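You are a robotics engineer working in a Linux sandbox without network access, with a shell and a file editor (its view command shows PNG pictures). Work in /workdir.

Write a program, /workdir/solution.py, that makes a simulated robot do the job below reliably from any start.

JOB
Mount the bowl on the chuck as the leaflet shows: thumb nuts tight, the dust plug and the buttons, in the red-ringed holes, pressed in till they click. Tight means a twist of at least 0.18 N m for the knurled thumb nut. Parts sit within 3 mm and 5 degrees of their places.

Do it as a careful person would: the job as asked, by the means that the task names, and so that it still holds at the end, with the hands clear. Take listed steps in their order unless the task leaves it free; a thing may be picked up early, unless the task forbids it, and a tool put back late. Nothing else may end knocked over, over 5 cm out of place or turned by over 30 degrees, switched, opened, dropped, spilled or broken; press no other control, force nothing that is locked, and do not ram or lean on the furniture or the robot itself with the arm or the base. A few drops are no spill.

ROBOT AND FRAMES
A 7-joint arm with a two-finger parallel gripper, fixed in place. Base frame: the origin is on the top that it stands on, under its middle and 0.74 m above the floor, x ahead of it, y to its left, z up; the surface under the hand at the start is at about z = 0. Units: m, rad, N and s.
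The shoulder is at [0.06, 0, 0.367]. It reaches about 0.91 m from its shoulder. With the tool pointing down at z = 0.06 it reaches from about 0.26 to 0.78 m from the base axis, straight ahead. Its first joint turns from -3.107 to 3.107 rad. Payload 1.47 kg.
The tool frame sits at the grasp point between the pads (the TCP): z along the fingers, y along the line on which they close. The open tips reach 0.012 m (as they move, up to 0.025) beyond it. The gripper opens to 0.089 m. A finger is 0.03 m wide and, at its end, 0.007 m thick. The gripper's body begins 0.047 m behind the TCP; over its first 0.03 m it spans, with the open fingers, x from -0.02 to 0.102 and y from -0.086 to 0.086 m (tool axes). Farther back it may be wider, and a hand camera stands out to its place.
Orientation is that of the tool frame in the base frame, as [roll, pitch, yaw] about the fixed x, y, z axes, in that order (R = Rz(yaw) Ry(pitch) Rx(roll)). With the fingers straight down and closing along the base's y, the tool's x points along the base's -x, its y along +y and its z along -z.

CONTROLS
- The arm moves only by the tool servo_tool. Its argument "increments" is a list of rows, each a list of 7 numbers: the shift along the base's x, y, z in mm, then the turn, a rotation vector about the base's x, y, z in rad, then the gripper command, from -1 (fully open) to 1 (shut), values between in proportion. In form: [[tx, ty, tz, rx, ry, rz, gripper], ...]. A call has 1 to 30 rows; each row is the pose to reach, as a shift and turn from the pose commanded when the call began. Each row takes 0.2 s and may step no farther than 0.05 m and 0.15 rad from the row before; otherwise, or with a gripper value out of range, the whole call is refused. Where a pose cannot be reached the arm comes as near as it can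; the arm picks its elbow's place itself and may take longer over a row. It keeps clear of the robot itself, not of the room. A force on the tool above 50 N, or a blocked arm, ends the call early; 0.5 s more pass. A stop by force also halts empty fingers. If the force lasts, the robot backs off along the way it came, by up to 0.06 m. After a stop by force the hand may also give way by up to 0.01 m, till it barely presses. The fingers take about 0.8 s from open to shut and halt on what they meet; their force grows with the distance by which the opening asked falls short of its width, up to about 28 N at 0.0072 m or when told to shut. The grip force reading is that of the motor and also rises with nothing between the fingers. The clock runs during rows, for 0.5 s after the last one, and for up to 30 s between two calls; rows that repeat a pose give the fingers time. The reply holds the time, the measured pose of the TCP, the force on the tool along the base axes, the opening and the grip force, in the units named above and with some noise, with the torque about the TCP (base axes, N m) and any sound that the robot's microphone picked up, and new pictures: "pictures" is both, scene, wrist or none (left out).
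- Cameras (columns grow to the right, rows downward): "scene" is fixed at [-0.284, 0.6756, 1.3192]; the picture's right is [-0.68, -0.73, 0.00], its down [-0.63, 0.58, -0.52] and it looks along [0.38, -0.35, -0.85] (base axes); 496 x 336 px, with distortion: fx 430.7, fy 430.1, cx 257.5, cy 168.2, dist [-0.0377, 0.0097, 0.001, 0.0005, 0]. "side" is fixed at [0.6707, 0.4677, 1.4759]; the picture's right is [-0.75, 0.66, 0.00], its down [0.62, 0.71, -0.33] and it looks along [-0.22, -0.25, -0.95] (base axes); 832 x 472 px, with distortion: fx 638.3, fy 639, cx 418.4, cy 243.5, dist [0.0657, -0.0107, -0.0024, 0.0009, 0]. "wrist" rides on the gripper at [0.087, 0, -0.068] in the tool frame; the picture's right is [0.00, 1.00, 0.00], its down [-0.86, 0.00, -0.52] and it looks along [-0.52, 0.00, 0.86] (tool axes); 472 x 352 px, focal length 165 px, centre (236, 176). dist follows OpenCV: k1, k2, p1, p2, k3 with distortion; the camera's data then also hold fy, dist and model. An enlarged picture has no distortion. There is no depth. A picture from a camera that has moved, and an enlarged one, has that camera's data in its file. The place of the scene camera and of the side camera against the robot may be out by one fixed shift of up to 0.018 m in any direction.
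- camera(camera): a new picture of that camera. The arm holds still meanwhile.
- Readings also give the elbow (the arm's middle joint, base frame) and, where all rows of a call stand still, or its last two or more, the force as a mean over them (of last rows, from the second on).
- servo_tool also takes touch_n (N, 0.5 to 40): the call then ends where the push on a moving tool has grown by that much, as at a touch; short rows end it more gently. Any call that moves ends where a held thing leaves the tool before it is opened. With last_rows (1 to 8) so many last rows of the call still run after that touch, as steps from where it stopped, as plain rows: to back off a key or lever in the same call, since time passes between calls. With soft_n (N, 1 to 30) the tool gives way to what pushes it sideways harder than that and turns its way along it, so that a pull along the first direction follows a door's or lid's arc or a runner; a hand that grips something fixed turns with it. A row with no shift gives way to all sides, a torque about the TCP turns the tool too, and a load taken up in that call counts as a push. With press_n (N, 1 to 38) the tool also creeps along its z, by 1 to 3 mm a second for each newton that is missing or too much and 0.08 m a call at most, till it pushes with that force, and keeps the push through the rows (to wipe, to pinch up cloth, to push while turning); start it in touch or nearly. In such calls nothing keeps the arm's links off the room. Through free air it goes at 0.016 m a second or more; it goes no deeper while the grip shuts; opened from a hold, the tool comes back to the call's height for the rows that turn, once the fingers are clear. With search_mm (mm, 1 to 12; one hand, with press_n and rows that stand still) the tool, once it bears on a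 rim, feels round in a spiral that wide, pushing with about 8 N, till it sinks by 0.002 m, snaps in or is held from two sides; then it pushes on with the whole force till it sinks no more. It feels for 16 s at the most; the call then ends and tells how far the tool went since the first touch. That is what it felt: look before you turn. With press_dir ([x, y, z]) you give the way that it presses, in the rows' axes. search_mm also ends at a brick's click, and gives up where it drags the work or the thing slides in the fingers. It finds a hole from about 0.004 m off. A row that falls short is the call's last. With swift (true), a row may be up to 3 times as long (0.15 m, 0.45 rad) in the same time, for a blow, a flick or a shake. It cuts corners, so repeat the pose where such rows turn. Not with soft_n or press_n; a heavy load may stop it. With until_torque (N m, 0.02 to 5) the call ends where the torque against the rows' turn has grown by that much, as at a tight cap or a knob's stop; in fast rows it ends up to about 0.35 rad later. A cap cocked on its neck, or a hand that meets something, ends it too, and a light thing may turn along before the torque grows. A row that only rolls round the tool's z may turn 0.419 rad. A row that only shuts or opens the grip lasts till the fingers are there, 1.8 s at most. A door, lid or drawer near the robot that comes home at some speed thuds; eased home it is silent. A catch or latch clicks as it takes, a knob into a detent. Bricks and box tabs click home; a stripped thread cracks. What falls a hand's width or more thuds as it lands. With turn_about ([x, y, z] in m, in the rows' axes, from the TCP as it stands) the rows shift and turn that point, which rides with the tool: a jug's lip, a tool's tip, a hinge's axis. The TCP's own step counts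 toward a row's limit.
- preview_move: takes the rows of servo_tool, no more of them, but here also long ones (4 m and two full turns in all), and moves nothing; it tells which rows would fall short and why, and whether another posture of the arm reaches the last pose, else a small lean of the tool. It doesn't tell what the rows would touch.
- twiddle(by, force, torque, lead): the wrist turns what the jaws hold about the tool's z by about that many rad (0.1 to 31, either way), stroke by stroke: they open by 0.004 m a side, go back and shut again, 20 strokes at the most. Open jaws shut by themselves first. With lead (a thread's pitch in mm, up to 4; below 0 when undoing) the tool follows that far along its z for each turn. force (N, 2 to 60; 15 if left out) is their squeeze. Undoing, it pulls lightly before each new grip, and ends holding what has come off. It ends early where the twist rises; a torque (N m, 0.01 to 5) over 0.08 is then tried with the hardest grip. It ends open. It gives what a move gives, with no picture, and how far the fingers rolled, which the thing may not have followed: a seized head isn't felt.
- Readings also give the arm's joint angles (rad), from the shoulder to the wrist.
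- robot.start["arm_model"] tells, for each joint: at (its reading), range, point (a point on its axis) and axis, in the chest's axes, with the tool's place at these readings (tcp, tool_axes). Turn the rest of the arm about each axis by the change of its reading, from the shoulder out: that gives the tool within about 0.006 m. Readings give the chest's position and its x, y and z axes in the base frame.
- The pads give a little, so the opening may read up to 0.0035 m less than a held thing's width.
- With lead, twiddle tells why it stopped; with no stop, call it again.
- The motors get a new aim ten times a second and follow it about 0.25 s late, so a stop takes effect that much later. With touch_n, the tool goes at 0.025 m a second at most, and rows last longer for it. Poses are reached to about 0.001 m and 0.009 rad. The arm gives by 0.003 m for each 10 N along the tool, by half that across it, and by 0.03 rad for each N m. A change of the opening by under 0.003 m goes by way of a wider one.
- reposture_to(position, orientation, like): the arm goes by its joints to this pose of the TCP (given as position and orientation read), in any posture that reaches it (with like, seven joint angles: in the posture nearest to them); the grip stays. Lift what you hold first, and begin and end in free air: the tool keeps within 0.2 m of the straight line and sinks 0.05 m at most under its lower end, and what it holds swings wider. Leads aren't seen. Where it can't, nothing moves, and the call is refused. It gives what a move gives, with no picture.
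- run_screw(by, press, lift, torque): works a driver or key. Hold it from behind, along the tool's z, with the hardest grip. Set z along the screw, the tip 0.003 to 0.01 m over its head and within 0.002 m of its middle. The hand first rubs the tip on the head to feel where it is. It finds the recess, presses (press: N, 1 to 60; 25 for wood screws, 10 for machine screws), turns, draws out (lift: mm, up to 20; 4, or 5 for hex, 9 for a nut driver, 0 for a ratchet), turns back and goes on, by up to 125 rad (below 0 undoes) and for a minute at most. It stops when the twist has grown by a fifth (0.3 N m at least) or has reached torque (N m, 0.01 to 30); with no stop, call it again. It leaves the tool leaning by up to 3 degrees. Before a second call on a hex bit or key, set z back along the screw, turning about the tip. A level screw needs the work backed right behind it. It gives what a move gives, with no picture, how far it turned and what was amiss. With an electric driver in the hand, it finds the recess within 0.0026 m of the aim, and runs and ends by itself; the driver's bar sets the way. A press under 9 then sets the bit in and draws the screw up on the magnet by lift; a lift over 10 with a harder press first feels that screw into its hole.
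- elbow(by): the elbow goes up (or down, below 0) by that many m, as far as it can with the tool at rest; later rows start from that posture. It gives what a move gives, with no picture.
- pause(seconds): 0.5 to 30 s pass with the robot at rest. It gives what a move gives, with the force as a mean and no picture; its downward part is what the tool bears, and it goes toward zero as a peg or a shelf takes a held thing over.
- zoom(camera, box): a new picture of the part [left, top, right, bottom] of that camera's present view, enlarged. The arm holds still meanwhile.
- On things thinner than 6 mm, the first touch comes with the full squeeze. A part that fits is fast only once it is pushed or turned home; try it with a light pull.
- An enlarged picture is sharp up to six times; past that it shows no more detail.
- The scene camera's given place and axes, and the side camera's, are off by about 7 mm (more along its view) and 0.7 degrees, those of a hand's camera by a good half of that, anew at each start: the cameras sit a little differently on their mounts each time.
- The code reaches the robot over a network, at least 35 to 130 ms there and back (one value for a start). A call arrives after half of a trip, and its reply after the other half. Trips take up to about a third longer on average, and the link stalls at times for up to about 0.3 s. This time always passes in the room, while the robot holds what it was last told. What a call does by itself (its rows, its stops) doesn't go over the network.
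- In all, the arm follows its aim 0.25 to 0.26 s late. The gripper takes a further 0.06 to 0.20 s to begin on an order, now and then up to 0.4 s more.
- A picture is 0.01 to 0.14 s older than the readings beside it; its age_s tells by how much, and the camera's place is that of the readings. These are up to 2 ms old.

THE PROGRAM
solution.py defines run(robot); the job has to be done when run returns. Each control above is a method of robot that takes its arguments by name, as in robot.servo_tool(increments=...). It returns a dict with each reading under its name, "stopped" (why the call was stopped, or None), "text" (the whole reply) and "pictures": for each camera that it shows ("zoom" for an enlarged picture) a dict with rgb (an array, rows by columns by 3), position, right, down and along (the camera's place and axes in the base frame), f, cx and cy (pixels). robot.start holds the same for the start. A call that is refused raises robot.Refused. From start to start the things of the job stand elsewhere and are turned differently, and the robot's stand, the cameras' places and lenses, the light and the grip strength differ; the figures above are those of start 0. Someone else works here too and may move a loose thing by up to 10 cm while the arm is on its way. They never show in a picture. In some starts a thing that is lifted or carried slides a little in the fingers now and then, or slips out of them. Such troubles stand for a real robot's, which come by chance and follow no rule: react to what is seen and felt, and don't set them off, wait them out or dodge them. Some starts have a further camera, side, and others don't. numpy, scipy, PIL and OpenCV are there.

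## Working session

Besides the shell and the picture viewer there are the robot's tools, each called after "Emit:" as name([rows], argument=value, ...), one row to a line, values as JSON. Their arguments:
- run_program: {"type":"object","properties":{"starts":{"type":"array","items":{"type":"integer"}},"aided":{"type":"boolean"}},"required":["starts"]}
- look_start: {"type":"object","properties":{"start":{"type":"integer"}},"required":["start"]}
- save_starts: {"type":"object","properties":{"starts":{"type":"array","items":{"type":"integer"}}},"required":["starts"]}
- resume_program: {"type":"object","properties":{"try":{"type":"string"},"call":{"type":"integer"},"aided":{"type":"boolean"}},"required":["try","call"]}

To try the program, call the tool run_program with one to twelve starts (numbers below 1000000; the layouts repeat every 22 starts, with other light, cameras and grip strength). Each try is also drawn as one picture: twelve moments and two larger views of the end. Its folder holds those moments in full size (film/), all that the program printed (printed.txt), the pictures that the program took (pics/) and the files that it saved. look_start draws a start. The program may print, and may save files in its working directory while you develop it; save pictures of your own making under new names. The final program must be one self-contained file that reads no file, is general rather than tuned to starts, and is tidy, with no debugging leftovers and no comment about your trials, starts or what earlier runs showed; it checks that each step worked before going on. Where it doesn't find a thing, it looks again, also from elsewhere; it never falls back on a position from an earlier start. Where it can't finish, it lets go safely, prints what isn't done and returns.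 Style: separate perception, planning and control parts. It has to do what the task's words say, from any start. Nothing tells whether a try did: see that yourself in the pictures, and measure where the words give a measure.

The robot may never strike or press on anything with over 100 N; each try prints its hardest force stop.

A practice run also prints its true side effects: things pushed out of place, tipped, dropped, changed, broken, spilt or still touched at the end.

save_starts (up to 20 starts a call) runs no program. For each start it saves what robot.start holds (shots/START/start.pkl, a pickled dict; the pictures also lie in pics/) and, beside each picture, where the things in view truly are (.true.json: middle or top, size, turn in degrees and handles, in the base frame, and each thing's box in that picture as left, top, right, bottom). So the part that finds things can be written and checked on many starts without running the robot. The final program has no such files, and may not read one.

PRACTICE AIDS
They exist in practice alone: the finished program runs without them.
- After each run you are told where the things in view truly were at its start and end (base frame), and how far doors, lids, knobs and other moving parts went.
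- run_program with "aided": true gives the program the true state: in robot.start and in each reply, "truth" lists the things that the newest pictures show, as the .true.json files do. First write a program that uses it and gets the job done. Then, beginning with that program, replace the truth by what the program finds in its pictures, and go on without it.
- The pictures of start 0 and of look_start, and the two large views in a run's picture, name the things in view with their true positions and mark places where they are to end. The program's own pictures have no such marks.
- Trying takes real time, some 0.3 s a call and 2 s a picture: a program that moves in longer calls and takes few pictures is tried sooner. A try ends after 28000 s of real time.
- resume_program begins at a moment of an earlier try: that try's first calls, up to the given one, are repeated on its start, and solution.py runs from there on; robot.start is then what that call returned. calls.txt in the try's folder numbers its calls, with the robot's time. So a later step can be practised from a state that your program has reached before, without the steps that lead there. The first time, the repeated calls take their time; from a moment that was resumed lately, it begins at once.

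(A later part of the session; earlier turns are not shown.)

```bash
cd /workdir && cat src/b_view.py src/b_view2.py
```

```text
# =============================================================================
# Perception: pictures, the table, the chuck and the loose parts
# =============================================================================

PURPLE = np.array([0.13, 0.09])  # log(red / green) and log(blue / green) of the table in white light
GLARE = 212                      # pixel value from which on a colour is washed out


class View:
    """One picture with its camera, and its colours as they would be in white light.

    `like` is an earlier view by the same camera, which tells its colour cast and brightness.
    Pixel coordinates count from the picture's corner, not from the first pixel's middle."""

    def __init__(self, picture, like=None):
        rgb = np.asarray(picture["rgb"], np.uint8)
        self.focal = np.array([picture["f"], picture.get("fy", picture["f"])], float)
        self.centre = np.array([picture["cx"], picture["cy"]], float)
        if picture.get("dist") is not None:
            lens = np.diag([*self.focal, 1])
            lens[:2, 2] = self.centre - 0.5
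            rgb = cv2.undistort(rgb, lens, np.array(picture["dist"], float))
        axes = np.array([picture["right"], picture["down"], picture["along"]], float).T
        self.given = pose(picture["position"], Rotation.from_matrix(axes).as_rotvec())
        self.frame = self.given
        self.rgb = rgb
        self.size = np.array(rgb.shape[1::-1])
        logs = np.log(cv2.GaussianBlur(rgb.astype(np.float32), (0, 0), 1.0) + 4)
        tint, light = logs[..., [0, 2]] - logs[..., 1:2], logs.mean(2)
        if like is None:
            purple = (tint.sum(2) > 0.14) & (np.abs(tint - PURPLE).max(2) < 0.2) & (light > 3.6)
            self.cast, self.level = np.median(tint[purple], 0) - PURPLE if purple.any() else np.zeros(2), 4.4
        else:
            self.cast, self.level = like.cast, like.level
        red, blue = np.moveaxis(tint - self.cast.astype(np.float32), -1, 0)
        purplish = red + 0.5 * blue > 0.085
        self.table = purplish & (blue > -0.1) & (red > 0.05) & (red < 0.36)
        if self.table.mean() > 0.1:
            self.level = np.median(light[self.table])
        self.light = light - self.level
        self.lit_table = self.table & (self.light > -0.8)
        grey = ~purplish & (blue > -0.27) & (red > -0.12)
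        yellow, brass = (blue < -0.33) & (red < 0.3 - 0.6 * blue), red < -0.36 * blue
        self.surfaces = {
            "black": grey & (self.light < -0.28),
            "steel": grey & (self.light > -0.28),
            "red": (red > 0.5) & ~yellow,
            "brass": yellow & brass | (rgb[..., :2].min(2) > GLARE),
            "wood": yellow & ~brass & (red < 0.4),
            "cherry": yellow & ~brass & (red > 0.37),
        }
        self.red, self.blue = red, blue
        self.hand = []
        self.hidden = np.zeros(light.shape, bool)

    def likeness(self, surface):
        """How much each pixel looks like the surface, from 0 to 1. In the shade, brass looks like wood."""
        shaded = self.surfaces["wood"] | self.surfaces["cherry"] if surface == "brass" else False
        return np.maximum(self.surfaces[surface], 0.8 * shaded)

    @property
    def position(self):
        return self.frame[:3, 3]

    def project(self, points, frame=None):
        frame = self.frame if frame is None else frame
        local = (np.asarray(points, float) - frame[:3, 3]) @ frame[:3, :3]
        return self.centre + self.focal * local[..., :2] / np.maximum(local[..., 2:], 1e-3)

    def rays(self, pixels):
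        flat = (np.asarray(pixels, float) - self.centre) / self.focal
        return flat @ self.frame[:3, :2].T + self.frame[:3, 2]

    def on_level(self, pixels, height):
        """Where the pixels' rays meet the level plane at this height."""
        rays = self.rays(pixels)
        return self.position + rays * (height - self.position[2]) / np.minimum(rays[..., 2:], -1e-6)

    def depth(self, points):
        return (points - self.position) @ self.frame[:3, 2]

    def pixel_size(self, point):
        """The width of a pixel at this point."""
        return self.depth(point) / self.focal[0]

    def shows(self, point, border=0.0):
        pixel = self.project(point)
        return self.depth(point) > 0.02 and (pixel > border).all() and (pixel < self.size - border).all()

    def silhouette(self, pieces):
        """The mask of pixels that these convex sets of points cover."""
        outlines = [self.project(piece[self.depth(piece) > 0.015]) - 0.5 for piece in pieces]
        return fill(self.table.shape, outlines) > 0.5

    def sample(self, image, points, outside=0.0):
        """The image's values where a two-dimensional array of points shows."""
        pixels = np.clip(self.project(points) - 0.5, -1e4, 1e4).astype(np.float32)
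        return cv2.remap(image.astype(np.float32), pixels, None, cv2.INTER_LINEAR, borderValue=outside)


def fill(shape, outlines):
    """A picture that is 1 within the convex hulls of the given sets of pixels, else 0."""
    canvas = np.zeros(shape, np.uint8)
    for outline in outlines:
        if len(outline) > 2:
            hull = cv2.convexHull(np.round(np.clip(outline, -2e4, 2e4) * 16).astype(np.int32))
            cv2.fillConvexPoly(canvas, hull, 1, cv2.LINE_8, 4)
    return canvas.astype(np.float32)


def peak_offset(scores, row, column):
    """The fraction of a cell, as (columns, rows), by which the scores' true peak lies off this cell."""
    around = np.pad(scores, 1, "reflect")[row:row + 3, column:column + 3]
    return np.array([(a - c) / (2 * (a - 2 * b + c) - 1e-9) for a, b, c in (around[1], around[:, 1])])


def level_grid(frame, half, step):
    """A square array of points in the frame's xy plane; rows follow y, columns x."""
    ticks = np.arange(-round(half / step), round(half / step) + 1) * step
    x, y = np.meshgrid(ticks, ticks)
    return apply(frame, np.stack([x, y, np.zeros_like(x)], -1))


def blobs(mask, least=1):
    """The connected parts of a mask that have at least so many pixels."""
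    count, labels, stats, _ = cv2.connectedComponentsWithStats(mask.astype(np.uint8))
    return [labels == label for label in range(1, count) if stats[label, cv2.CC_STAT_AREA] >= least]


def opened(mask, size):
    kernel = cv2.getStructuringElement(cv2.MORPH_ELLIPSE, (size, size))
    return cv2.morphologyEx(mask.astype(np.uint8), cv2.MORPH_OPEN, kernel) > 0


def widened(mask, pixels):
    return cv2.dilate(mask.astype(np.uint8), np.ones((2 * pixels + 1, 2 * pixels + 1))) > 0


class TableMap:
    """Where the pictures have shown the bare table top, and the outline that this gives."""

    STEP = 0.005

    def __init__(self, views):
        self.points = level_grid(shift(0.2, 0), 1.0, self.STEP)
        self.bare = np.zeros(self.points.shape[:2], bool)
        for view in views:
            self.note(view)
        patches = self.points[np.any(blobs(self.bare, 400), 0)][:, :2].astype(np.float32)
        self.outline = cv2.boxPoints(cv2.minAreaRect(patches)).astype(float)

    def note(self, view):
        self.bare |= opened(view.sample(view.table, self.points) > 0.5, 5)

    def edges(self):
        """The outline's sides as (outward normal, offset)."""
        sides = []
        for first, second in zip(self.outline, np.roll(self.outline, 1, 0)):
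            normal = (first + second) / 2 - self.outline.mean(0)
            normal /= np.linalg.norm(normal)
            sides.append((normal, normal @ first))
        return sides

    def walls(self):
        """The sides that must not be crossed: all but the one at which the robot stands."""
        return sorted(self.edges(), key=lambda side: side[1] - side[0] @ ARM_FOOT)[1:]

    def inside(self, points):
        """How far within the outline the points lie."""
        return np.min([offset - np.asarray(points)[..., :2] @ normal for normal, offset in self.edges()], 0)


def spots(view, image, frame, radius, leeway, least=0.6, bore=0.0):
    """Round spots, or rings with a bore, in which the image is higher than around them, in the frame's xy plane.

    Gives (likeness, middle) of those within the leeway of the frame's origin, the best first."""
    step, margin = radius / 8, 13
    points = level_grid(frame, leeway + margin * step, step)
    ticks = np.arange(-margin, margin + 1)
    outward = np.hypot(*np.meshgrid(ticks, ticks))
    disc = np.clip((9 - outward) / 2, 0, 1) - np.clip((bore / step + 1 - outward) / 2, 0, 1) * (bore > 0)
    likeness = cv2.matchTemplate(view.sample(image, points), disc.astype(np.float32), cv2.TM_CCOEFF_NORMED)
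    shown = view.sample(~view.hidden, points) > 0.99
    shown = cv2.erode(shown.astype(np.uint8), np.ones((19, 19)))[margin:-margin, margin:-margin] > 0
    peaks = (likeness == cv2.dilate(likeness, np.ones((9, 9)))) & (likeness > least) & shown
    found = []
    for row, column in np.argwhere(peaks[1:-1, 1:-1]) + 1:
        offset = peak_offset(likeness, row, column) * step
        found.append((likeness[row, column], points[row + margin, column + margin] + frame[:3, :2] @ offset))
    return sorted(found, key=lambda spot: -spot[0])


def find_chuck(views, table):
    """The rough middle of the chuck's round wooden board, or None."""
    points = table.points + BOARD_TOP * UP
    seen = np.sum([view.sample(~view.hidden, points) for view in views], 0)
    wood = np.sum([view.sample(view.surfaces["wood"], points) for view in views], 0)
    wood = wood / np.maximum(seen, 1) * (table.inside(points) > 0)
    radius = np.linalg.norm(level_grid(shift(), 0.16, table.STEP), axis=-1)
    board, around = (radius > 0.07) & (radius < 0.12), (radius > 0.13) & (radius < 0.15)
    score = cv2.filter2D(wood, -1, board / board.sum() - around / around.sum())
    return points[np.unravel_index(score.argmax(), score.shape)][:2] if score.max() > 0.55 else None


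def calibrate(views, middle):
    """Fits the chuck's pose and the hand camera's seat to the screw heads on the chuck's board.

    Gives the chuck's frame (x along a slide) and the correction of the camera, or None."""
    sightings = []
    for view in views:
        metal = view.rgb[..., 2].astype(float) - view.rgb[..., 0]
        for _, point in spots(view, metal, shift(*middle, BOARD_TOP), SCREW_HEAD, 0.13, 0.7):
            if abs(np.linalg.norm(point[:2] - middle) - SCREW_CIRCLE) < 0.016:
                sightings.append((view, view.project(point), bearing(point[:2] - middle)))
    if len(sightings) < 10:
        return None
    angles = np.array([angle for *_, angle in sightings])
    first = np.angle(np.exp(4j * angles).sum()) / 4
    quarters = np.round((angles - first) / (np.pi / 2)) * np.pi / 2

    def misfit(values):
        seat = pose(values[:3], values[3:6])
        heads = np.c_[values[6:8] + polar(SCREW_CIRCLE, values[9] + quarters), np.full(len(angles), values[8])]
        errors = [view.project(head, view.given @ seat) - pixel for (view, pixel, _), head in zip(sightings, heads)]
        return np.r_[np.ravel(errors), values[:6] * 10, (values[8] - BOARD_TOP) * 100]

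    fit = least_squares(misfit, [0, 0, 0, 0, 0, 0, *middle, BOARD_TOP, first], loss="cauchy", f_scale=0.5,
                        x_scale=0.001)
    errors = np.linalg.norm(fit.fun[:2 * len(angles)].reshape(-1, 2), axis=1)
    if (errors < 0.8).sum() < 10:
        return None
    return shift(*fit.x[6:8]) @ spin(fit.x[9] - np.pi / 4), pose(fit.x[:3], fit.x[3:6])


def find_leaflet(views, table):
    """The frame of the leaflet's front foot, or None: paper that hides the table, with bare table round it."""
    paper = np.any([view.sample(view.surfaces["steel"] & ~view.hidden, table.points) > 0.5 for view in views], 0)
    on_table = table.inside(table.points) > 0
    evidence = np.where(table.bare, -1.0, np.where(paper, 1.0, 0.5) * on_table).astype(np.float32)
    grid, best = level_grid(shift(), 0.28, table.STEP), (0.6, None)
    for heading in np.radians(np.arange(0, 360, 2)):
        depth, across, _ = np.moveaxis(np.abs(apply(spin(-heading) @ shift(*-polar(0.08, heading)), grid)), -1, 0)
        front = apply(spin(-heading), grid)[..., 0] < 0.08
        card = (depth < 0.08) & (across < LEAFLET_WIDTH / 2 - 0.005)
        around = (depth < 0.1) & (across < LEAFLET_WIDTH / 2 + 0.015) & front & ~card
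        score = cv2.filter2D(evidence, -1, 0.7 * card / card.sum() - 0.3 * around / around.sum())
        score[(table.points[..., :2] - ARM_FOOT) @ polar(1, heading) < 0.3] = -1
        if score.max() > best[0]:
            best = score.max(), shift(*table.points[np.unravel_index(score.argmax(), score.shape)]) @ spin(heading)
    return best[1]


Fit = collections.namedtuple("Fit", "thing area match")


def fit_silhouette(views, guess, stance, headings, leeway, step):
    """Fits a thing's outline to the views, trying each heading at all places near the guess.

    The fit's match is 1 where all that the outline covers has the thing's colour, and -1 on the bare table;
    its area is the match times the outline's area."""
    kind = guess.kind
    centre = guess.spot[:3, 3] + UP * min(kind.height, 0.03) / 2
    half = np.hypot(kind.radius, kind.height / 2) + 0.7 * kind.height
    points = level_grid(shift(*centre), half + leeway, step)
    size, fits = 2 * round(half / step) + 1, []
    maps = [view.sample((view.likeness(kind.surface) - view.lit_table) * ~view.hidden, points) for view in views]
    for heading in headings:
        trial = Thing(kind, shift(*guess.spot[:3, 3]) @ spin(heading), stance)
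        shadows = [fill((size, size), [(view.on_level(view.project(piece), centre[2]) - centre)[:, :2] / step
                                       + size // 2 for piece in trial.pieces()]) for view in views]
        score = sum(cv2.matchTemplate(weights, shadow, cv2.TM_CCORR) for weights, shadow in zip(maps, shadows))
        score = cv2.GaussianBlur(score, (0, 0), 1.0)
        row, column = np.unravel_index(score.argmax(), score.shape)
        trial.spot = shift(*((column, row) + peak_offset(score, row, column) - (len(score) - 1) / 2) * step) @ trial.spot
        fits.append(Fit(trial, score.max() * step ** 2, score.max() / sum(shadow.sum() for shadow in shadows)))
    return max(fits, key=lambda fit: fit.area)


def measure(views, guess, leeway, fine=True):
    """Finds the place and the stance of a thing near the guess; gives a Thing and its match."""
    kind, step = guess.kind, guess.kind.radius / 25
    circle = np.radians(np.arange(0, 360, 10))
    fits = [fit_silhouette(views, guess, "upright", [0] if kind.is_round else circle, leeway, step)]
    if kind.topples:
        lying = fit_silhouette(views, guess, "lying", circle[::2], leeway, step)
        fits += [lying, fit_silhouette(views, lying.thing, "lying", [lying.thing.heading + np.pi], 0.005, step)]
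        if kind is not NUT:
            fits.append(fit_silhouette(views, guess, "inverted", [0], leeway, step))

    def refined(fit):
        for spread in (0.17, 0.04) if fine else (0.09,):
            thing = fit.thing
            turns = np.zeros(1) if kind.is_round and thing.stance != "lying" else np.linspace(-spread, spread, 7)
            fit = fit_silhouette(views, thing, thing.stance, thing.heading + turns, 6 * step,
                                 min(step / 2, 0.0005) if fine else step)
        return fit

    most = max(fit.area for fit in fits)
    thing, _, match = max((refined(fit) for fit in fits if fit.area >= most - 0.1 * abs(most)), key=lambda fit: fit.area)
    if kind is NUT and thing.stance == "upright" and fine:
        top = thing.spot @ shift(z=NUT.height)
        bores = [(view, bore) for view in views for _, bore in spots(view, -view.light, top, NUT_BORE, 0.009, 0.6)[:1]]
        thing.askew = any(np.linalg.norm(bore - top[:3, 3]) > 0.0032 for _, bore in bores)
        if not thing.askew and any(shows_cone(view, bore) for view, bore in bores):
            thing, _, match = refined(Fit(replace(thing, stance="inverted"), 0, 0))
    thing.blur = min(view.pixel_size(thing.middle) for view in views)
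    return thing, match


def shows_cone(view, bore):
    """Whether a standing nut has its cone up: the flat round its bore then ends early, in an edge or at the table."""
    def around(radius, angles):
        return bore + np.c_[polar(radius, angles), np.zeros(len(angles))]

    circle, behind = np.radians(np.arange(0, 360, 10)), bearing(bore - view.position) + np.linspace(-0.5, 0.5, 9)
    inner, outer = view.sample(view.light, [around(NUT_FOOT - 0.001, circle), around(NUT_FOOT + 0.001, circle)])
    return np.median(np.abs(inner - outer)) > 0.18 or view.sample(view.table, [around(0.011, behind)]).mean() > 0.3


def detect(view, table, masked):
    """The loose things that a view shows on the table, outside the masked pixels."""
    things = []
    for kind in KINDS:
        mask = view.surfaces[kind.surface]
        if kind is BUTTON:
            mask = mask | view.surfaces["steel"]
        mask = opened(mask & ~masked, 3)
        count, labels, stats, centres = cv2.connectedComponentsWithStats(mask.astype(np.uint8))
        for label in range(1, count):
            area, pixel = stats[label, cv2.CC_STAT_AREA], centres[label] + 0.5
            point = view.on_level(pixel, kind.height / 2)
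            if area < 12 or table.inside(point) < 0.005 or not 0.3 < area / disc_area(view, point, kind) < 4:
                continue
            thing = Thing(kind, shift(*point[:2]), blur=view.pixel_size(point))
            expected, blob = view.silhouette(thing.pieces()).sum(), labels == label
            rim = widened(blob, 4) & ~widened(blob, 2)
            if not (0.4 if kind.topples else 0.6) < area / expected < 2.2 or view.table[rim].mean() < 0.35:
                continue
            if kind is BUTTON and np.median(view.light[blob]) > -0.2:
                continue
            if not view.shows(point, min(0.8 * kind.radius, 0.03) / thing.blur):
                continue
            if not kind.topples:
                thing, match = measure([view], thing, 0.04, fine=False)
                if match < 0.62:
                    continue
            things.append(thing)
    return things


def disc_area(view, point, kind):
    return np.pi * (0.8 * kind.radius / view.pixel_size(point)) ** 2


def red_rings(view, jaw, leeway):
    """The middles of the red rings that show on a jaw with about this frame."""
    redness = np.clip(view.red, 0.1, 0.6)
    rings = []
    for hole in RED_HOLES:
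        found = spots(view, redness, jaw @ shift(*hole), RING_RADIUS, leeway, bore=HOLE_RADIUS + 0.0005)
        rings.append(found[0][1] if found else None)
    return rings


def shows_mounted(view, seat):
    """Whether the view shows a round part on its seat. A button is known by the steel cap in its top."""
    if seat.kind is BUTTON:
        return bool(spots(view, view.light, seat.frame @ shift(z=BUTTON.height), BUTTON_CAP, 0.005, 0.7))
    fit = fit_silhouette([view], seat, "upright", [0], 0.008, seat.kind.radius / 40)
    return fit.match > 0.7 and np.linalg.norm(fit.thing.middle - seat.middle) < 0.004


class Scene:
    """What is known of the table and of all that stands on it."""

    def __init__(self, table, fixed):
        self.table, self.fixed = table, fixed
        self.things, self.mounted = [], []

    def solids(self, without=None):
        others = [thing for thing in self.things + self.mounted if thing is not without]
        return self.fixed + [solid for thing in others for solid in thing.solids()]

    def loose(self, kind):
        return [thing for thing in self.things if thing.kind is kind]

    def note(self, view):
        """Forgets the things whose place the view shows bare, and adds those that it shows."""
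        self.table.note(view)
        self.things = [thing for thing in self.things if bare_share(view, thing) < 0.7]
        known = self.fixed + [solid for thing in self.mounted for solid in thing.solids()]
        masked = widened(view.hidden, 2) | view.silhouette([solid.outline() for solid in known])
        for new in detect(view, self.table, masked):
            same = [thing for thing in self.loose(new.kind)
                    if np.linalg.norm(thing.spot[:2, 3] - new.spot[:2, 3]) < max(0.018, 0.7 * new.kind.radius)]
            if not same:
                self.things.append(new)
            elif new.blur < same[0].blur:
                same[0].adopt(new)

    def unseen(self):
        """A mask over the table's map: places not seen bare, with no known thing on them."""
        points = self.table.points
        mask = ~self.table.bare & (self.table.inside(points) > 0.01)
        mask &= np.linalg.norm(points[..., :2] - ARM_FOOT, axis=-1) < 0.92
        for solid in self.solids() + STAND:
            mask[mask] = solid.distance(points[mask]) > 0.012
        return opened(mask, 3)


def bare_share(view, thing):
    """How much of the thing's outline shows the bare table; 0 if the view can't tell."""
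    if not view.shows(thing.middle, 5) or view.pixel_size(thing.middle) > thing.kind.radius / 4:
        return 0.0
    outline = view.silhouette(thing.pieces())
    return (view.lit_table & outline & ~view.hidden).sum() / max(outline.sum(), 1)


def slid(tool, amounts):
    """The motion of a part that slides between the pads: along the tool's x and z, and about its y."""
    return tool @ shift(amounts[0], 0, amounts[1]) @ PINCH @ pitch(amounts[2]) @ np.linalg.inv(tool @ PINCH)


def jaw_in_hand(view, tool, frame):
    """The frame of a held jaw, fitted to its red rings and the holes in its tongue; None if they don't show."""
    for sag in (0, 0.15, -0.15, 0.3, -0.3, 0.45, -0.45, 0.6, -0.6, 0.8, -0.8):
        guess = slid(tool, (0, 0, sag)) @ frame
        marks = list(zip(RED_HOLES, red_rings(view, guess, 0.012)))
        for hole in JAW_HOLES[:2]:
            found = spots(view, -view.light, guess @ shift(*hole), HOLE_RADIUS, 0.008, 0.7)
            marks += [(hole, point) for _, point in found[:1]]
        marks = [(hole, view.project(point)) for hole, point in marks if point is not None]
        if len(marks) < 2:
            continue
        holes, pixels = map(np.array, zip(*marks))

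        def misfit(amounts):
            errors = view.project(apply(slid(tool, amounts) @ frame, holes)) - pixels
            return np.r_[errors.ravel() * view.pixel_size(tool[:3, 3]), amounts * (0.3, 0.2, 0.003)]

        fit = least_squares(misfit, (0, 0, sag), x_scale=(0.001, 0.001, 0.02))
        if np.abs(fit.fun[:-3]).max() < 0.002:
            return slid(tool, fit.x) @ frame
    return None
```

```bash
cd /workdir && cat src/c_plan.py src/c_plan2.py
```

```text
# =============================================================================
# Planning: postures, clearances, routes and grasps
# =============================================================================

class Chain:
    """Forward and inverse kinematics of the arm, for many postures at once."""

    ROLL_JOINTS = [0, 2, 4, 6]

    def __init__(self, start):
        model, chest = start["arm_model"], np.array(start["chest position"])
        self.low, self.high = np.array(model["range"]).T
        self._describe(np.array(model["axis"]), np.array(model["point"]) + chest)
        tool = shift(*(model["tcp"] + chest))
        tool[:3, :3] = Rotation.from_matrix(np.array(model["tool_axes"]).T).as_matrix()
        upright = self.links(-np.array([model["at"]]))[0]
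        self._describe(np.einsum("jab,jb->ja", upright[:, :3, :3], self.axes),
                       np.array([apply(link, point) for link, point in zip(upright, self.points)]))
        self.tool = upright[-1] @ tool

    def _describe(self, axes, points):
        self.axes, self.points = axes / np.linalg.norm(axes, axis=1, keepdims=True), points
        self.cross = np.cross(np.eye(3), self.axes[:, None])

    def links(self, postures):
        """The motion of each link away from the upright posture: (postures, 7, 4, 4)."""
        angle = postures[:, :, None, None]
        turn = np.eye(3) + np.sin(angle) * self.cross + (1 - np.cos(angle)) * (self.cross @ self.cross)
        motion = np.zeros((len(postures), 7, 4, 4))
        motion[..., :3, :3], motion[..., 3, 3] = turn, 1
        motion[..., :3, 3] = self.points - np.einsum("njab,jb->nja", turn, self.points)
        for joint in range(1, 7):
            motion[:, joint] = motion[:, joint - 1] @ motion[:, joint]
        return motion

    def tool_poses(self, postures):
        return self.links(np.atleast_2d(postures))[:, -1] @ self.tool

    def solve(self, goals, seeds):
        """The postures next to the seeds that reach the goal poses, and which of them do."""
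        postures = np.array(seeds, float)
        goals = np.broadcast_to(goals, (len(postures), 4, 4))
        busy = np.arange(len(postures))
        for _ in range(45):
            links = self.links(postures[busy])
            tool = links[:, -1] @ self.tool
            turn = Rotation.from_matrix(goals[busy, :3, :3] @ tool[:, :3, :3].transpose(0, 2, 1))
            error = np.hstack([goals[busy, :3, 3] - tool[:, :3, 3], 0.3 * turn.as_rotvec()])
            axes = np.einsum("njab,jb->nja", links[..., :3, :3], self.axes)
            points = np.einsum("njab,jb->nja", links[..., :3, :3], self.points) + links[..., :3, 3]
            jacobian = np.concatenate([np.cross(axes, tool[:, None, :3, 3] - points), 0.3 * axes], -1)
            gram = jacobian.transpose(0, 2, 1) @ jacobian + 2e-4 * np.eye(6)
            step = (jacobian @ np.linalg.solve(gram, error[..., None]))[..., 0]
            postures[busy] += step / np.maximum(1, np.abs(step).max(1, keepdims=True) / 0.5)
            busy = busy[np.abs(error).max(1) > 2e-4]
            if not len(busy):
                break
        reached = np.ones(len(postures), bool)
        reached[busy] = False
        return postures, reached

    def room_to_limits(self, postures):
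        return np.minimum(postures - self.low, self.high - postures).min(-1)

    def postures_for(self, goals, unusual):
        """Postures within the joint ranges that reach the goals, and the goal of each.

        The usual posture has the elbow over the line to the hand and the wrist not turned over."""
        each = 48 if unusual else 1
        owners = np.repeat(np.arange(len(goals)), each)
        goals = np.asarray(goals)[owners]
        wrist = (goals[:, :2, 3] - 0.25 * goals[:, :2, 2] - ARM_FOOT).T
        lean = 2.2 * (np.linalg.norm(wrist, axis=0) - 0.4)
        seeds = np.zeros((len(goals), 7))
        seeds[:, 0], seeds[:, 1], seeds[:, 3], seeds[:, 5] = bearing(wrist), lean, 2 - np.maximum(lean, 0), 1
        if unusual:
            seeds += np.random.default_rng(0).uniform(-1, 1, seeds.shape) * (1.6, 1.0, 1.5, 0.5, 3.1, 0, 0)
            seeds[:, 5] = np.cos(seeds[:, 4])
        offset = self.tool_poses(seeds)[:, :3, :3].transpose(0, 2, 1) @ goals[:, :3, :3]
        seeds[:, 6] = np.arctan2(offset[:, 1, 0] - offset[:, 0, 1], offset[:, 0, 0] + offset[:, 1, 1])
        postures, reached = self.solve(goals, seeds)
        postures[:, self.ROLL_JOINTS] = wrap(postures[:, self.ROLL_JOINTS])
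        keep = reached & (self.room_to_limits(postures) > 0.06) & (np.abs(postures[:, 2]) < 2)
        return postures[keep], owners[keep]


def carried(tools, balls):
    """The centres of balls that ride on the tool, for each of its poses."""
    return balls[:, :3] @ tools[:, :3, :3].transpose(0, 2, 1) + tools[:, None, :3, 3]


def lowest(tools, balls):
    return (carried(tools, balls)[..., 2] - balls[:, 3]).min(1)


class Space:
    """The solids of the room, and the room that they leave to the hand and the arm."""

    FAR = 0.03

    def __init__(self, chain, solids, walls):
        self.chain, self.solids, self.walls = chain, solids, walls
        self.links = ARM_BALLS[:, 0].astype(int)

    def _gaps(self, centres, radii, solids):
        """Per row of balls, the least distance to the solids and the walls, up to FAR."""
        gaps = np.full(len(centres), self.FAR)
        middle = centres.mean(1)
        extent = (np.sqrt(((centres - middle[:, None]) ** 2) @ np.ones(3)) + radii).max(1) + self.FAR
        bottom = (centres[..., 2] - radii).min(1) - self.FAR
        for solid in solids:
            near = np.nonzero((solid.distance(middle) < extent) & (solid.top > bottom))[0]
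            if len(near):
                gaps[near] = np.minimum(gaps[near], (solid.distance(centres[near]) - radii).min(1))
        for normal, offset in self.walls:
            gaps = np.minimum(gaps, (offset - centres[..., :2] @ normal - radii).min(1))
        return gaps

    def hand_gaps(self, tools, balls):
        """Clearance of balls that ride on the tool from all but the table."""
        return self._gaps(carried(tools, balls), balls[:, 3], self.solids + STAND)

    def arm_gaps(self, postures, balls):
        """Clearance of the arm's links from the room, the stand and the arm itself."""
        links = self.chain.links(postures)
        motion, radii = links[:, self.links], ARM_BALLS[:, 4]
        centres = np.einsum("nkab,kb->nka", motion[..., :3, :3], ARM_BALLS[:, 1:4]) + motion[..., :3, 3]
        moving, inner, outer = self.links >= 1, self.links <= 1, self.links >= 4
        gaps = self._gaps(centres[:, moving], radii[moving] + 0.01, self.solids)
        gaps = np.minimum(gaps, self._gaps(centres[:, moving], radii[moving], STAND[:3] + STAND[4:]))
        gaps = np.minimum(gaps, self._gaps(centres[:, outer], radii[outer], STAND[3:4]))
        gaps = np.minimum(gaps, (centres[..., 2] - radii).min(1) - 0.005)
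        tools, coarse = links[:, -1] @ self.chain.tool, balls[balls[:, 3] > 0]
        ends, sizes = np.concatenate([centres[:, outer], carried(tools, coarse)], 1), np.r_[radii[outer], coarse[:, 3]]
        apart = np.linalg.norm(ends[:, :, None] - centres[:, None, inner], axis=-1)
        return np.minimum(gaps, (apart - sizes[:, None] - radii[inner]).min((1, 2)))

    def gaps(self, postures, balls):
        """Clearance of the whole robot, with what it holds."""
        tools = self.chain.tool_poses(postures)
        return np.min([self.hand_gaps(tools, balls), lowest(tools, balls), self.arm_gaps(postures, balls)], 0)


class Router:
    """Finds a way through joint space that keeps the robot clear and the hand low."""

    MARGIN = 0.022
    CEILING = 0.5
    LEVERS = np.array([0.6, 0.6, 0.45, 0.5, 0.3, 0.3, 0.13])

    def __init__(self, space, balls, start, goal):
        self.space, self.chain, self.balls = space, space.chain, balls
        self.ends = np.array([start, goal])
        self.end_gaps = space.gaps(self.ends, balls)

    @classmethod
    def length(cls, first, second):
        return np.linalg.norm((first - second) * cls.LEVERS, axis=-1)

    def is_free(self, first, second):
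        """Whether the straight way keeps the margin, which may shrink to that of the route's ends."""
        postures = np.linspace(first, second, int(self.length(first, second) / 0.015) + 2)
        if self.chain.tool_poses(postures)[1:-1, 2, 3].max(initial=0) > self.CEILING:
            return False
        asked = self.end_gaps - 0.002 + 0.1 * self.length(postures[:, None], self.ends)
        asked = np.minimum(self.MARGIN, asked.min(1))
        return all((self.space.gaps(postures[part], self.balls) >= asked[part]).all()
                   for part in (slice(None, None, -5), slice(None)))

    def find(self):
        """The postures to pass, the goal last; None where there is no way."""
        start, goal = self.ends
        if self.is_free(start, goal):
            return self._split([start, goal])
        drawn_in = [np.array([end[0], -0.45, 0, 2.5, 0, np.pi - 2.05, end[6]]) for end in self.ends]
        for middle, level in itertools.product(([], drawn_in), (0.16, 0.22, 0.3, 0.37)):
            tools = self.chain.tool_poses(self.ends)
            tools[:, 2, 3] = np.maximum(tools[:, 2, 3], level)
            raised, reached = self.chain.solve(tools, self.ends)
            usable = reached & (self.chain.room_to_limits(raised) > 0.02)
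            first, last = np.where(usable[:, None], raised, self.ends)
            route = [start, first, *middle, last, goal]
            if all(self.is_free(*leg) for leg in zip(route, route[1:])):
                return self._split(self._shorten(route))
        route = self._grow_trees()
        return route and self._split(self._shorten(route))

    def _shorten(self, route):
        if len(route) <= 2:
            return route
        ahead = next((i for i in range(len(route) - 1, 1, -1) if self.is_free(route[0], route[i])), 1)
        return [route[0]] + self._shorten(route[ahead:])

    def _split(self, route):
        """The route after its start, in legs on which the tool keeps near the straight line."""
        stops = []
        for first, second in zip(route, route[1:]):
            way = self.chain.tool_poses(np.linspace(first, second, 9))[:, :3, 3]
            stray = np.linalg.norm(way - np.linspace(way[0], way[-1], 9), axis=1).max()
            if stray > 0.12 or way[:, 2].min() < min(way[0, 2], way[-1, 2]) - 0.03:
                stops += self._split([first, (first + second) / 2, second])
            else:
                stops.append(second)
        return stops

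    def _grow_trees(self):
        """Grows random trees from both ends till they meet."""
        random = np.random.default_rng(0)
        trees = [[[end]] for end in self.ends]
        for attempt in range(700):
            own, other = trees[attempt % 2], trees[1 - attempt % 2]
            aim = self.ends[0] + random.random() * (self.ends[1] - self.ends[0])
            aim = aim + random.normal(0, 0.3 + attempt / 700, 7)
            aim = np.clip(aim, self.chain.low + 0.06, self.chain.high - 0.06)
            branch = min(own, key=lambda path: self.length(path[-1], aim))
            aim = branch[-1] + (aim - branch[-1]) * min(1, 0.25 / self.length(branch[-1], aim))
            if self.is_free(branch[-1], aim):
                own.append(branch + [aim])
                meeting = min(other, key=lambda path: self.length(path[-1], aim))
                if self.is_free(aim, meeting[-1]):
                    route = own[-1] + meeting[::-1]
                    return route if attempt % 2 == 0 else route[::-1]
        return None


TIP_CLEARANCE = 0.0025
TONGUE_SITE = shift(0.0415 - JAW_AT)
WING_WIDTH = 0.061
WING_SITES = [shift(0.0905 - JAW_AT, y) @ spin(turn) for y in (-0.033, 0.033) for turn in (np.pi / 2, -np.pi / 2)]


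@dataclass(eq=False)
class Hold:
    """A way to hold a part: the tool's pose in the part's frame, and what the part can do from there."""

    kind: Kind
    tool: np.ndarray
    width: float
    cost: float
    ends: str = "seated"          # or the stance in which it is put back on the table

    def balls(self):
        """Balls that cover the shut hand and the part, in the tool frame."""
        points = np.vstack([piece[::4 if self.kind.is_round else 1] for piece in self.kind.pieces])
        points = apply(np.linalg.inv(self.tool), np.vstack([points, (points + np.roll(points, 2, 0)) / 2]))
        return np.vstack([hand_balls(self.width), np.c_[points, np.full(len(points), 0.0005)]])


def holding_pose(kind, width, lean, rests):
    """The tool's pose in a part's frame, as deep as leaves the fingertips clear of what the part rests on.

    Rests, the present one first, count in quarter turns from upright: 1 and -1 are lying, 2 is inverted."""
    turned, tip = tool_down(0, lean), tip_reach(width)
    corners = apply(turned, [(-PAD_HALF_WIDTH, 0, tip), (PAD_HALF_WIDTH, 0, tip)])
    tilt = wrap(lean - rests[0] * np.pi / 2)
    pinch = apply(turned, (-0.008 * np.clip(tilt / 0.6, -1, 1) * kind.is_round, 0, tip - 0.008))
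    x, z = -pinch[0], kind.pieces[-1][:, 2].mean() - pinch[2]
    if 0 in rests:
        z = (TIP_CLEARANCE if any(rests) else kind.tips_at) - corners[:, 2].min()
    if 2 in rests:
        z = kind.height - TIP_CLEARANCE - corners[:, 2].max()
    for side in {1, -1} & set(rests):
        x = side * (kind.radius - TIP_CLEARANCE - (side * corners[:, 0]).max())
    return shift(x, 0, z) @ turned


def holds_to_mount(kind):
    """Holds on an upright part with which it can go to its seat. A jaw is held by its tongue."""
    sites = [(TONGUE_SITE, 0), (TONGUE_SITE @ spin(np.pi), 1.5)] if kind is JAW else [(shift(), 0)]
    return [Hold(kind, site @ holding_pose(kind, kind.width, lean, [0]), kind.width, cost + 2 * abs(lean))
            for site, cost in sites for lean in kind.leans]


def holds_to_turn(kind, stance):
    """Holds with which a fallen part can be put down a quarter turn nearer to upright."""
    if stance == "upright":
        return []
    ends, steep, flat = ("upright", [1, 0], [-1, 0]) if stance == "lying" else ("lying", [2, 1], [2, -1])
    return [Hold(kind, holding_pose(kind, kind.width, tilt + rest * np.pi / 2, rests), kind.width, cost, ends)
            for tilt in (-0.27, -0.35) for rests, rest, cost in ((steep, steep[0], 0), (flat, flat[1], 1.5))]


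def holds_to_move(kind, stance):
    """Holds with which a part can be put elsewhere on the table as it stands."""
    if kind is JAW:
        return [replace(hold, cost=4 + hold.cost / 3, ends=stance) for hold in holds_to_mount(kind)] + [
            Hold(kind, site @ holding_pose(kind, WING_WIDTH, lean, [0]), WING_WIDTH, 5 + 2 * abs(lean), stance)
            for site in WING_SITES for lean in (0, 0.25, -0.25)]
    holds = []
    for rest in {"upright": [0], "lying": [1, -1], "inverted": [2]}[stance]:
        for tilt in (-0.3, 0, 0.25, 0.5, 0.7, 0.9, 1.05, 1.2):
            tool = holding_pose(kind, kind.width, tilt + rest * np.pi / 2, [rest])
            for off in (0, 0.008, -0.008) if abs(tilt) < 0.4 and kind.topples else (0,):
                aside = shift(z=off) if stance == "lying" else shift(off)
                holds.append(Hold(kind, aside @ tool, kind.width, 4 + abs(tilt) + 60 * abs(off), stance))
    if stance == "lying":
        middle = apply(kind.rest(stance), (0, 0, kind.height / 2))
        endwise = shift(middle[0], 0, tip_reach(kind.height) + TIP_CLEARANCE) @ tool_down(np.pi / 2)
        holds.append(Hold(kind, np.linalg.inv(kind.rest(stance)) @ endwise, kind.height, 6, stance))
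    return holds


@dataclass(eq=False)
class Way:
    """Poses that the tool passes in straight lines: in from free air, to the goal in the middle, and out again."""

    poses: np.ndarray
    cost: float
    hold: Hold = None
    opening: float = FULL_OPENING
    thing: Thing = None           # the part as it stands at the goal
    posture: np.ndarray = None    # at the first pose


def aimed_at(target, heading, tilt, ray, distance):
    """The tool's pose at which its camera sees the target so far off, `ray` away from the fingers' direction."""
    sight = distance * np.array([-np.sin(ray), 0, np.cos(ray)])
    return shift(*target) @ tool_down(heading, tilt) @ shift(*-(CAMERA_ON_TOOL + sight))


class Planner:
    """Chooses viewpoints, holds and ways that keep the robot clear of the scene."""

    FLOOR = 0.075                 # routes stay above this, as loose things may have been moved
    HOVER, HOVER_ON_CHUCK = 0.10, 0.145
    SHOVE = 0.035

    def __init__(self, chain, scene):
        self.chain, self.scene = chain, scene

    def space(self, without=None, floor=False):
        solids = self.scene.solids(without) + [cylinder(shift(), 1.5, 0, self.FLOOR)] * floor
        return Space(self.chain, solids, self.scene.table.walls())

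    def route(self, start, goal, balls):
        return Router(self.space(floor=True), balls, start, goal).find()

    def followable(self, ways, posture, balls, without=None):
        """The ways that the arm can follow, each with a posture to begin in; the best first."""
        if not ways:
            return []
        space, ways = self.space(without), sorted(ways, key=lambda way: way.cost)
        poses = np.array([way.poses for way in ways])
        usual, unusual = self.chain.postures_for(poses[:, 0], False), self.chain.postures_for(poses[:40, 0], True)
        near, reached = self.chain.solve(poses[:40, 0], np.tile(posture, (len(poses[:40]), 1)))
        firsts = np.vstack([usual[0], unusual[0], near[reached]])
        owners = np.concatenate([usual[1], unusual[1], np.nonzero(reached)[0]])
        if not len(firsts):
            return []
        postures, gaps, room = firsts, np.inf, np.inf
        for step in range(poses.shape[1]):
            postures, reached = self.chain.solve(poses[owners, step], postures)
            gaps = np.minimum(gaps, np.where(reached, space.arm_gaps(postures, balls), -1))
            room = np.minimum(room, np.minimum(self.chain.room_to_limits(postures), postures[:, 3] - 0.45))
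        costs = np.array([way.cost for way in ways])[owners] + 0.6 * Router.length(firsts, posture)
        costs += 50 * np.maximum(0.025 - gaps, 0) + 4 * np.maximum(0.3 - room, 0)
        costs += 0.5 * np.abs(firsts[:, 2]) + 0.3 * np.abs(firsts[:, 4])
        wrist_room = np.array([0.0 if way.hold is None or way.hold.kind is not NUT or way.hold.ends != "seated"
                               else 1.0 for way in ways])[owners]
        costs += wrist_room * 2 * np.maximum(np.abs(firsts[:, 6]) - 1.2, 0)
        order = [index for index in np.argsort(costs) if gaps[index] > 0.003 and room[index] > 0.06]
        return [replace(ways[owners[index]], cost=costs[index], posture=firsts[index]) for index in order]

    def viewpoints(self, target, distance, posture, without=None, unlike=None):
        """Poses from which the hand camera sees a point: from above, or from another side than `unlike`."""
        choices = np.array(list(itertools.product(
            np.radians(np.arange(0, 360, 24)), (0, 0.35, 0.7, 1.0), (0.03, 0.5), distance + np.array([0, 0.08, 0.2]))))
        tools = np.array([aimed_at(target, *choice) for choice in choices])
        _, tilts, rays, distances = choices.T
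        sights = (target - (tools @ np.r_[CAMERA_ON_TOOL, 1])[:, :3]) / distances[:, None]
        costs = 5 * (distances - distance) + 0.3 * tilts + np.abs(tilts - rays) * (1.5 if unlike is None else 0.3)
        if unlike is not None:
            costs += 6 * np.maximum(0.55 - np.arccos(np.clip(sights @ unlike, -1, 1)), 0)
        along = np.linspace(0.02, distance, 20)
        lines = target - along[:, None] * sights[:, None]
        beside = np.min([solid.distance(lines) for solid in self.scene.solids(without) + STAND], (0, 2))
        costs += 150 * np.maximum(0.02 - beside, 0)
        balls = hand_balls(FULL_OPENING)
        gaps = self.space(floor=True).hand_gaps(tools, balls)
        ways = [Way(tool[None], cost) for tool, cost, gap, free in zip(tools, costs, gaps, beside)
                if gap > 0.015 and free > 0]
        return self.followable(ways, posture, balls)

    def _legs(self, space, goals, balls, sidesteps, height):
        """For each goal, the roomiest way up to free air by one of the sidesteps.

        Gives the ways' poses, their room at the goal and at their tightest, and their costs."""
        options = []
        for sidestep in sidesteps:
            near, hover = goals.copy(), goals.copy()
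            near[:, :3, 3] += sidestep
            hover[:, :3, 3] = near[:, :3, 3] + np.maximum(height - lowest(near, balls), 0.005)[:, None] * UP
            passed = np.concatenate([np.linspace(goals, near, 7), np.linspace(near, hover, 6)[1:]])
            gaps = space.hand_gaps(passed.reshape(-1, 4, 4), balls).reshape(len(passed), -1)
            costs = 200 * np.maximum(0.012 - gaps.min(0), 0) + 10 * np.linalg.norm((near - goals)[:, :2, 3], axis=1)
            options.append((np.stack([goals, near, hover], 1), gaps[0], gaps.min(0), costs))
        best = np.argmin([costs for *_, costs in options], 0), np.arange(len(goals))
        return [np.array(column)[best] for column in zip(*options)]

    def _ways(self, thing, hold, purpose):
        """The ways to a part's place with this hold: to "take" it, to "leave" it there, or to "seat" it."""
        space = self.space(thing)
        turns = [0] if not thing.kind.is_round else [0, np.pi] if thing.stance == "lying" else np.radians(np.arange(0, 360, 15))
        goals = np.array([thing.frame @ spin(turn) @ hold.tool for turn in turns])
        hand = hand_balls(hold.width + 0.007)
        goals = goals[(space.hand_gaps(goals, hand) > 0.001) & (lowest(goals, hand[hand[:, 3] > 0]) > 0.003)
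                      & (goals[:, 2, 2] < -0.2)]
        if not len(goals):
            return []
        outward = np.r_[polar(1, bearing(thing.spot[:2, 3])), 0.3]
        backs = (0.04, 0.08) if purpose == "take" else ()
        height = self.HOVER_ON_CHUCK if purpose == "seat" else self.HOVER
        loaded, at_goal, tightest, loaded_costs = self._legs(
            space, goals, hold.balls(), [0.04 * UP] + [back * outward for back in backs], height)
        can_carry = tightest > np.minimum(at_goal, 0.002) - 0.001
        if purpose == "seat":
            loaded_costs, can_carry = 0, True
        ways = {}
        for spare, narrow in ((0.016, 0.0), (0.007, 0.7)):
            opening = hold.width + spare
            empty, _, tightest, costs = self._legs(
                space, goals, hand_balls(opening), [0.04 * UP] + [-back * goals[:, :3, 2] for back in backs], height)
            costs += hold.cost + narrow + 0.3 * loaded_costs
            inward, away = (empty, loaded) if purpose == "take" else (loaded, empty)
            for index in np.nonzero((tightest > 0.001) & can_carry)[0]:
                if index not in ways or costs[index] < ways[index].cost:
                    ways[index] = Way(np.concatenate([inward[index, :0:-1], away[index]]), costs[index], hold, opening, thing)
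        return list(ways.values())

    def _best_ways(self, things, holds, purpose, posture):
        ways = [way for thing in things for hold in holds for way in self._ways(thing, hold, purpose)]
        return self.followable(ways, posture, hand_balls(holds[0].width + 0.016), things[0]) if ways else []

    def free_spots(self, thing):
        """Places in easy reach with much room round them, the best first and well apart."""
        points = self.scene.table.points[::4, ::4].reshape(-1, 3)
        radius = np.linalg.norm(points[:, :2] - ARM_FOOT, axis=1)
        usable = (self.scene.table.inside(points) > 0.12) & (radius > 0.3) & (radius < 0.68)
        points, radius = points[usable], radius[usable]
        room = np.min([solid.distance(points + 0.01 * UP) for solid in self.scene.solids(thing) + STAND], 0)
        room -= thing.kind.radius
        costs = 30 * np.maximum(0.09 - room, 0) + 4 * np.abs(radius - 0.45)
        costs += np.linalg.norm(points - thing.spot[:3, 3], axis=1) + 10 * (room < 0.02)
        costs += 3 * (np.linalg.norm(points - thing.spot[:3, 3], axis=1) < 0.03) * (thing.failures > 0)
        spots = []
        for _ in range(4):
            spots.append(points[costs.argmin()])
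            costs[np.linalg.norm(points - spots[-1], axis=1) < 0.09] = np.inf
        return spots

    def put_down(self, thing, hold, posture):
        """Ways to put a held part on a free spot of the table."""
        turns = [0] if hold.kind.is_round and hold.ends != "lying" else np.radians(np.arange(-125, 126, 25))
        for spot in self.free_spots(thing):
            outward = shift(*spot) @ spin(bearing(spot[:2] - ARM_FOOT))
            places = [Thing(hold.kind, outward @ spin(turn), hold.ends) for turn in turns]
            ways = self._best_ways(places, [hold], "leave", posture)
            if ways:
                return ways
        return []

    def seat(self, seat, holds, posture):
        return self._best_ways([seat], holds, "seat", posture)

    def take(self, thing, seat, posture):
        """Ways to take a part: straight to its seat if that is easy, else to stand better on the table."""
        holds = holds_to_turn(thing.kind, thing.stance)
        if seat is not None and thing.stance == "upright":
            costs = {}
            for way in self.seat(seat, holds_to_mount(thing.kind), posture):
                costs.setdefault(way.hold, way.cost)
            holds = [replace(hold, cost=cost - min(costs.values())) for hold, cost in costs.items()]
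        ways = self._best_ways([thing], holds, "take", posture)
        if not ways or (ways[0].cost > 5 and not thing.moves):
            ways += self._best_ways([thing], holds_to_move(thing.kind, thing.stance), "take", posture)
        return sorted(ways, key=lambda way: way.cost)

    def shoves(self, thing, posture):
        """Ways to push a hemmed-in part toward more room with the shut fingertips."""
        space, balls, points = self.space(thing), hand_balls(0), np.vstack(thing.pieces())
        part = np.c_[points[::3], np.zeros(len(points[::3]))]
        ways = []
        for heading in np.radians(np.arange(0, 360, 15)):
            course = shift(*thing.middle[:2]) @ spin(heading)
            stroke = self.SHOVE * course[:3, 0]
            room = space.hand_gaps(np.array([shift(*share * stroke) for share in np.linspace(0, 1, 6)]), part)
            if room.min() < min(room[0], 0.001) - 0.001 or self.scene.table.inside(thing.middle + stroke) < 0.04:
                continue
            behind = apply(np.linalg.inv(course), points)[:, 0].min() - 0.013
            for aside, side, tilt in itertools.product((0, -0.007, 0.007, -0.013, 0.013), (-1, 1), (0, 0.3, 0.6, 0.9)):
                tool = tool_down(side * np.pi / 2, tilt)
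                tips = apply(tool, (0, 0, tip_reach(0)))
                start = course @ shift(behind, aside - tips[1], TIP_CLEARANCE - lowest(tool[None], balls)[0]) @ tool
                cost = 100 * (Space.FAR - room[-1]) + 40 * abs(aside) + 0.5 * tilt
                ways.append(Way(np.array([start, shift(*stroke + 0.005 * course[:3, 0]) @ start]), cost, opening=0.0))
        strokes = np.array([np.linspace(*way.poses, 6) for way in ways]).reshape(-1, 4, 4)
        ways = [way for way, gaps in zip(ways, space.hand_gaps(strokes, balls).reshape(-1, 6)) if gaps.min() > 0.0015]
        if not ways:
            return []
        ends = np.array([way.poses for way in ways]).reshape(-1, 4, 4)
        legs, _, tightest, costs = self._legs(space, ends, balls, [0.04 * UP, -0.06 * ends[:, :3, 2]], self.HOVER)
        return self.followable([
            replace(way, poses=np.concatenate([inward[::-1], away]), cost=way.cost + 0.3 * cost.sum())
            for way, (inward, away), gaps, cost in zip(
                ways, legs.reshape(-1, 2, 3, 4, 4), tightest.reshape(-1, 2), costs.reshape(-1, 2))
            if gaps.min() > 0.001], posture, balls, thing)
```

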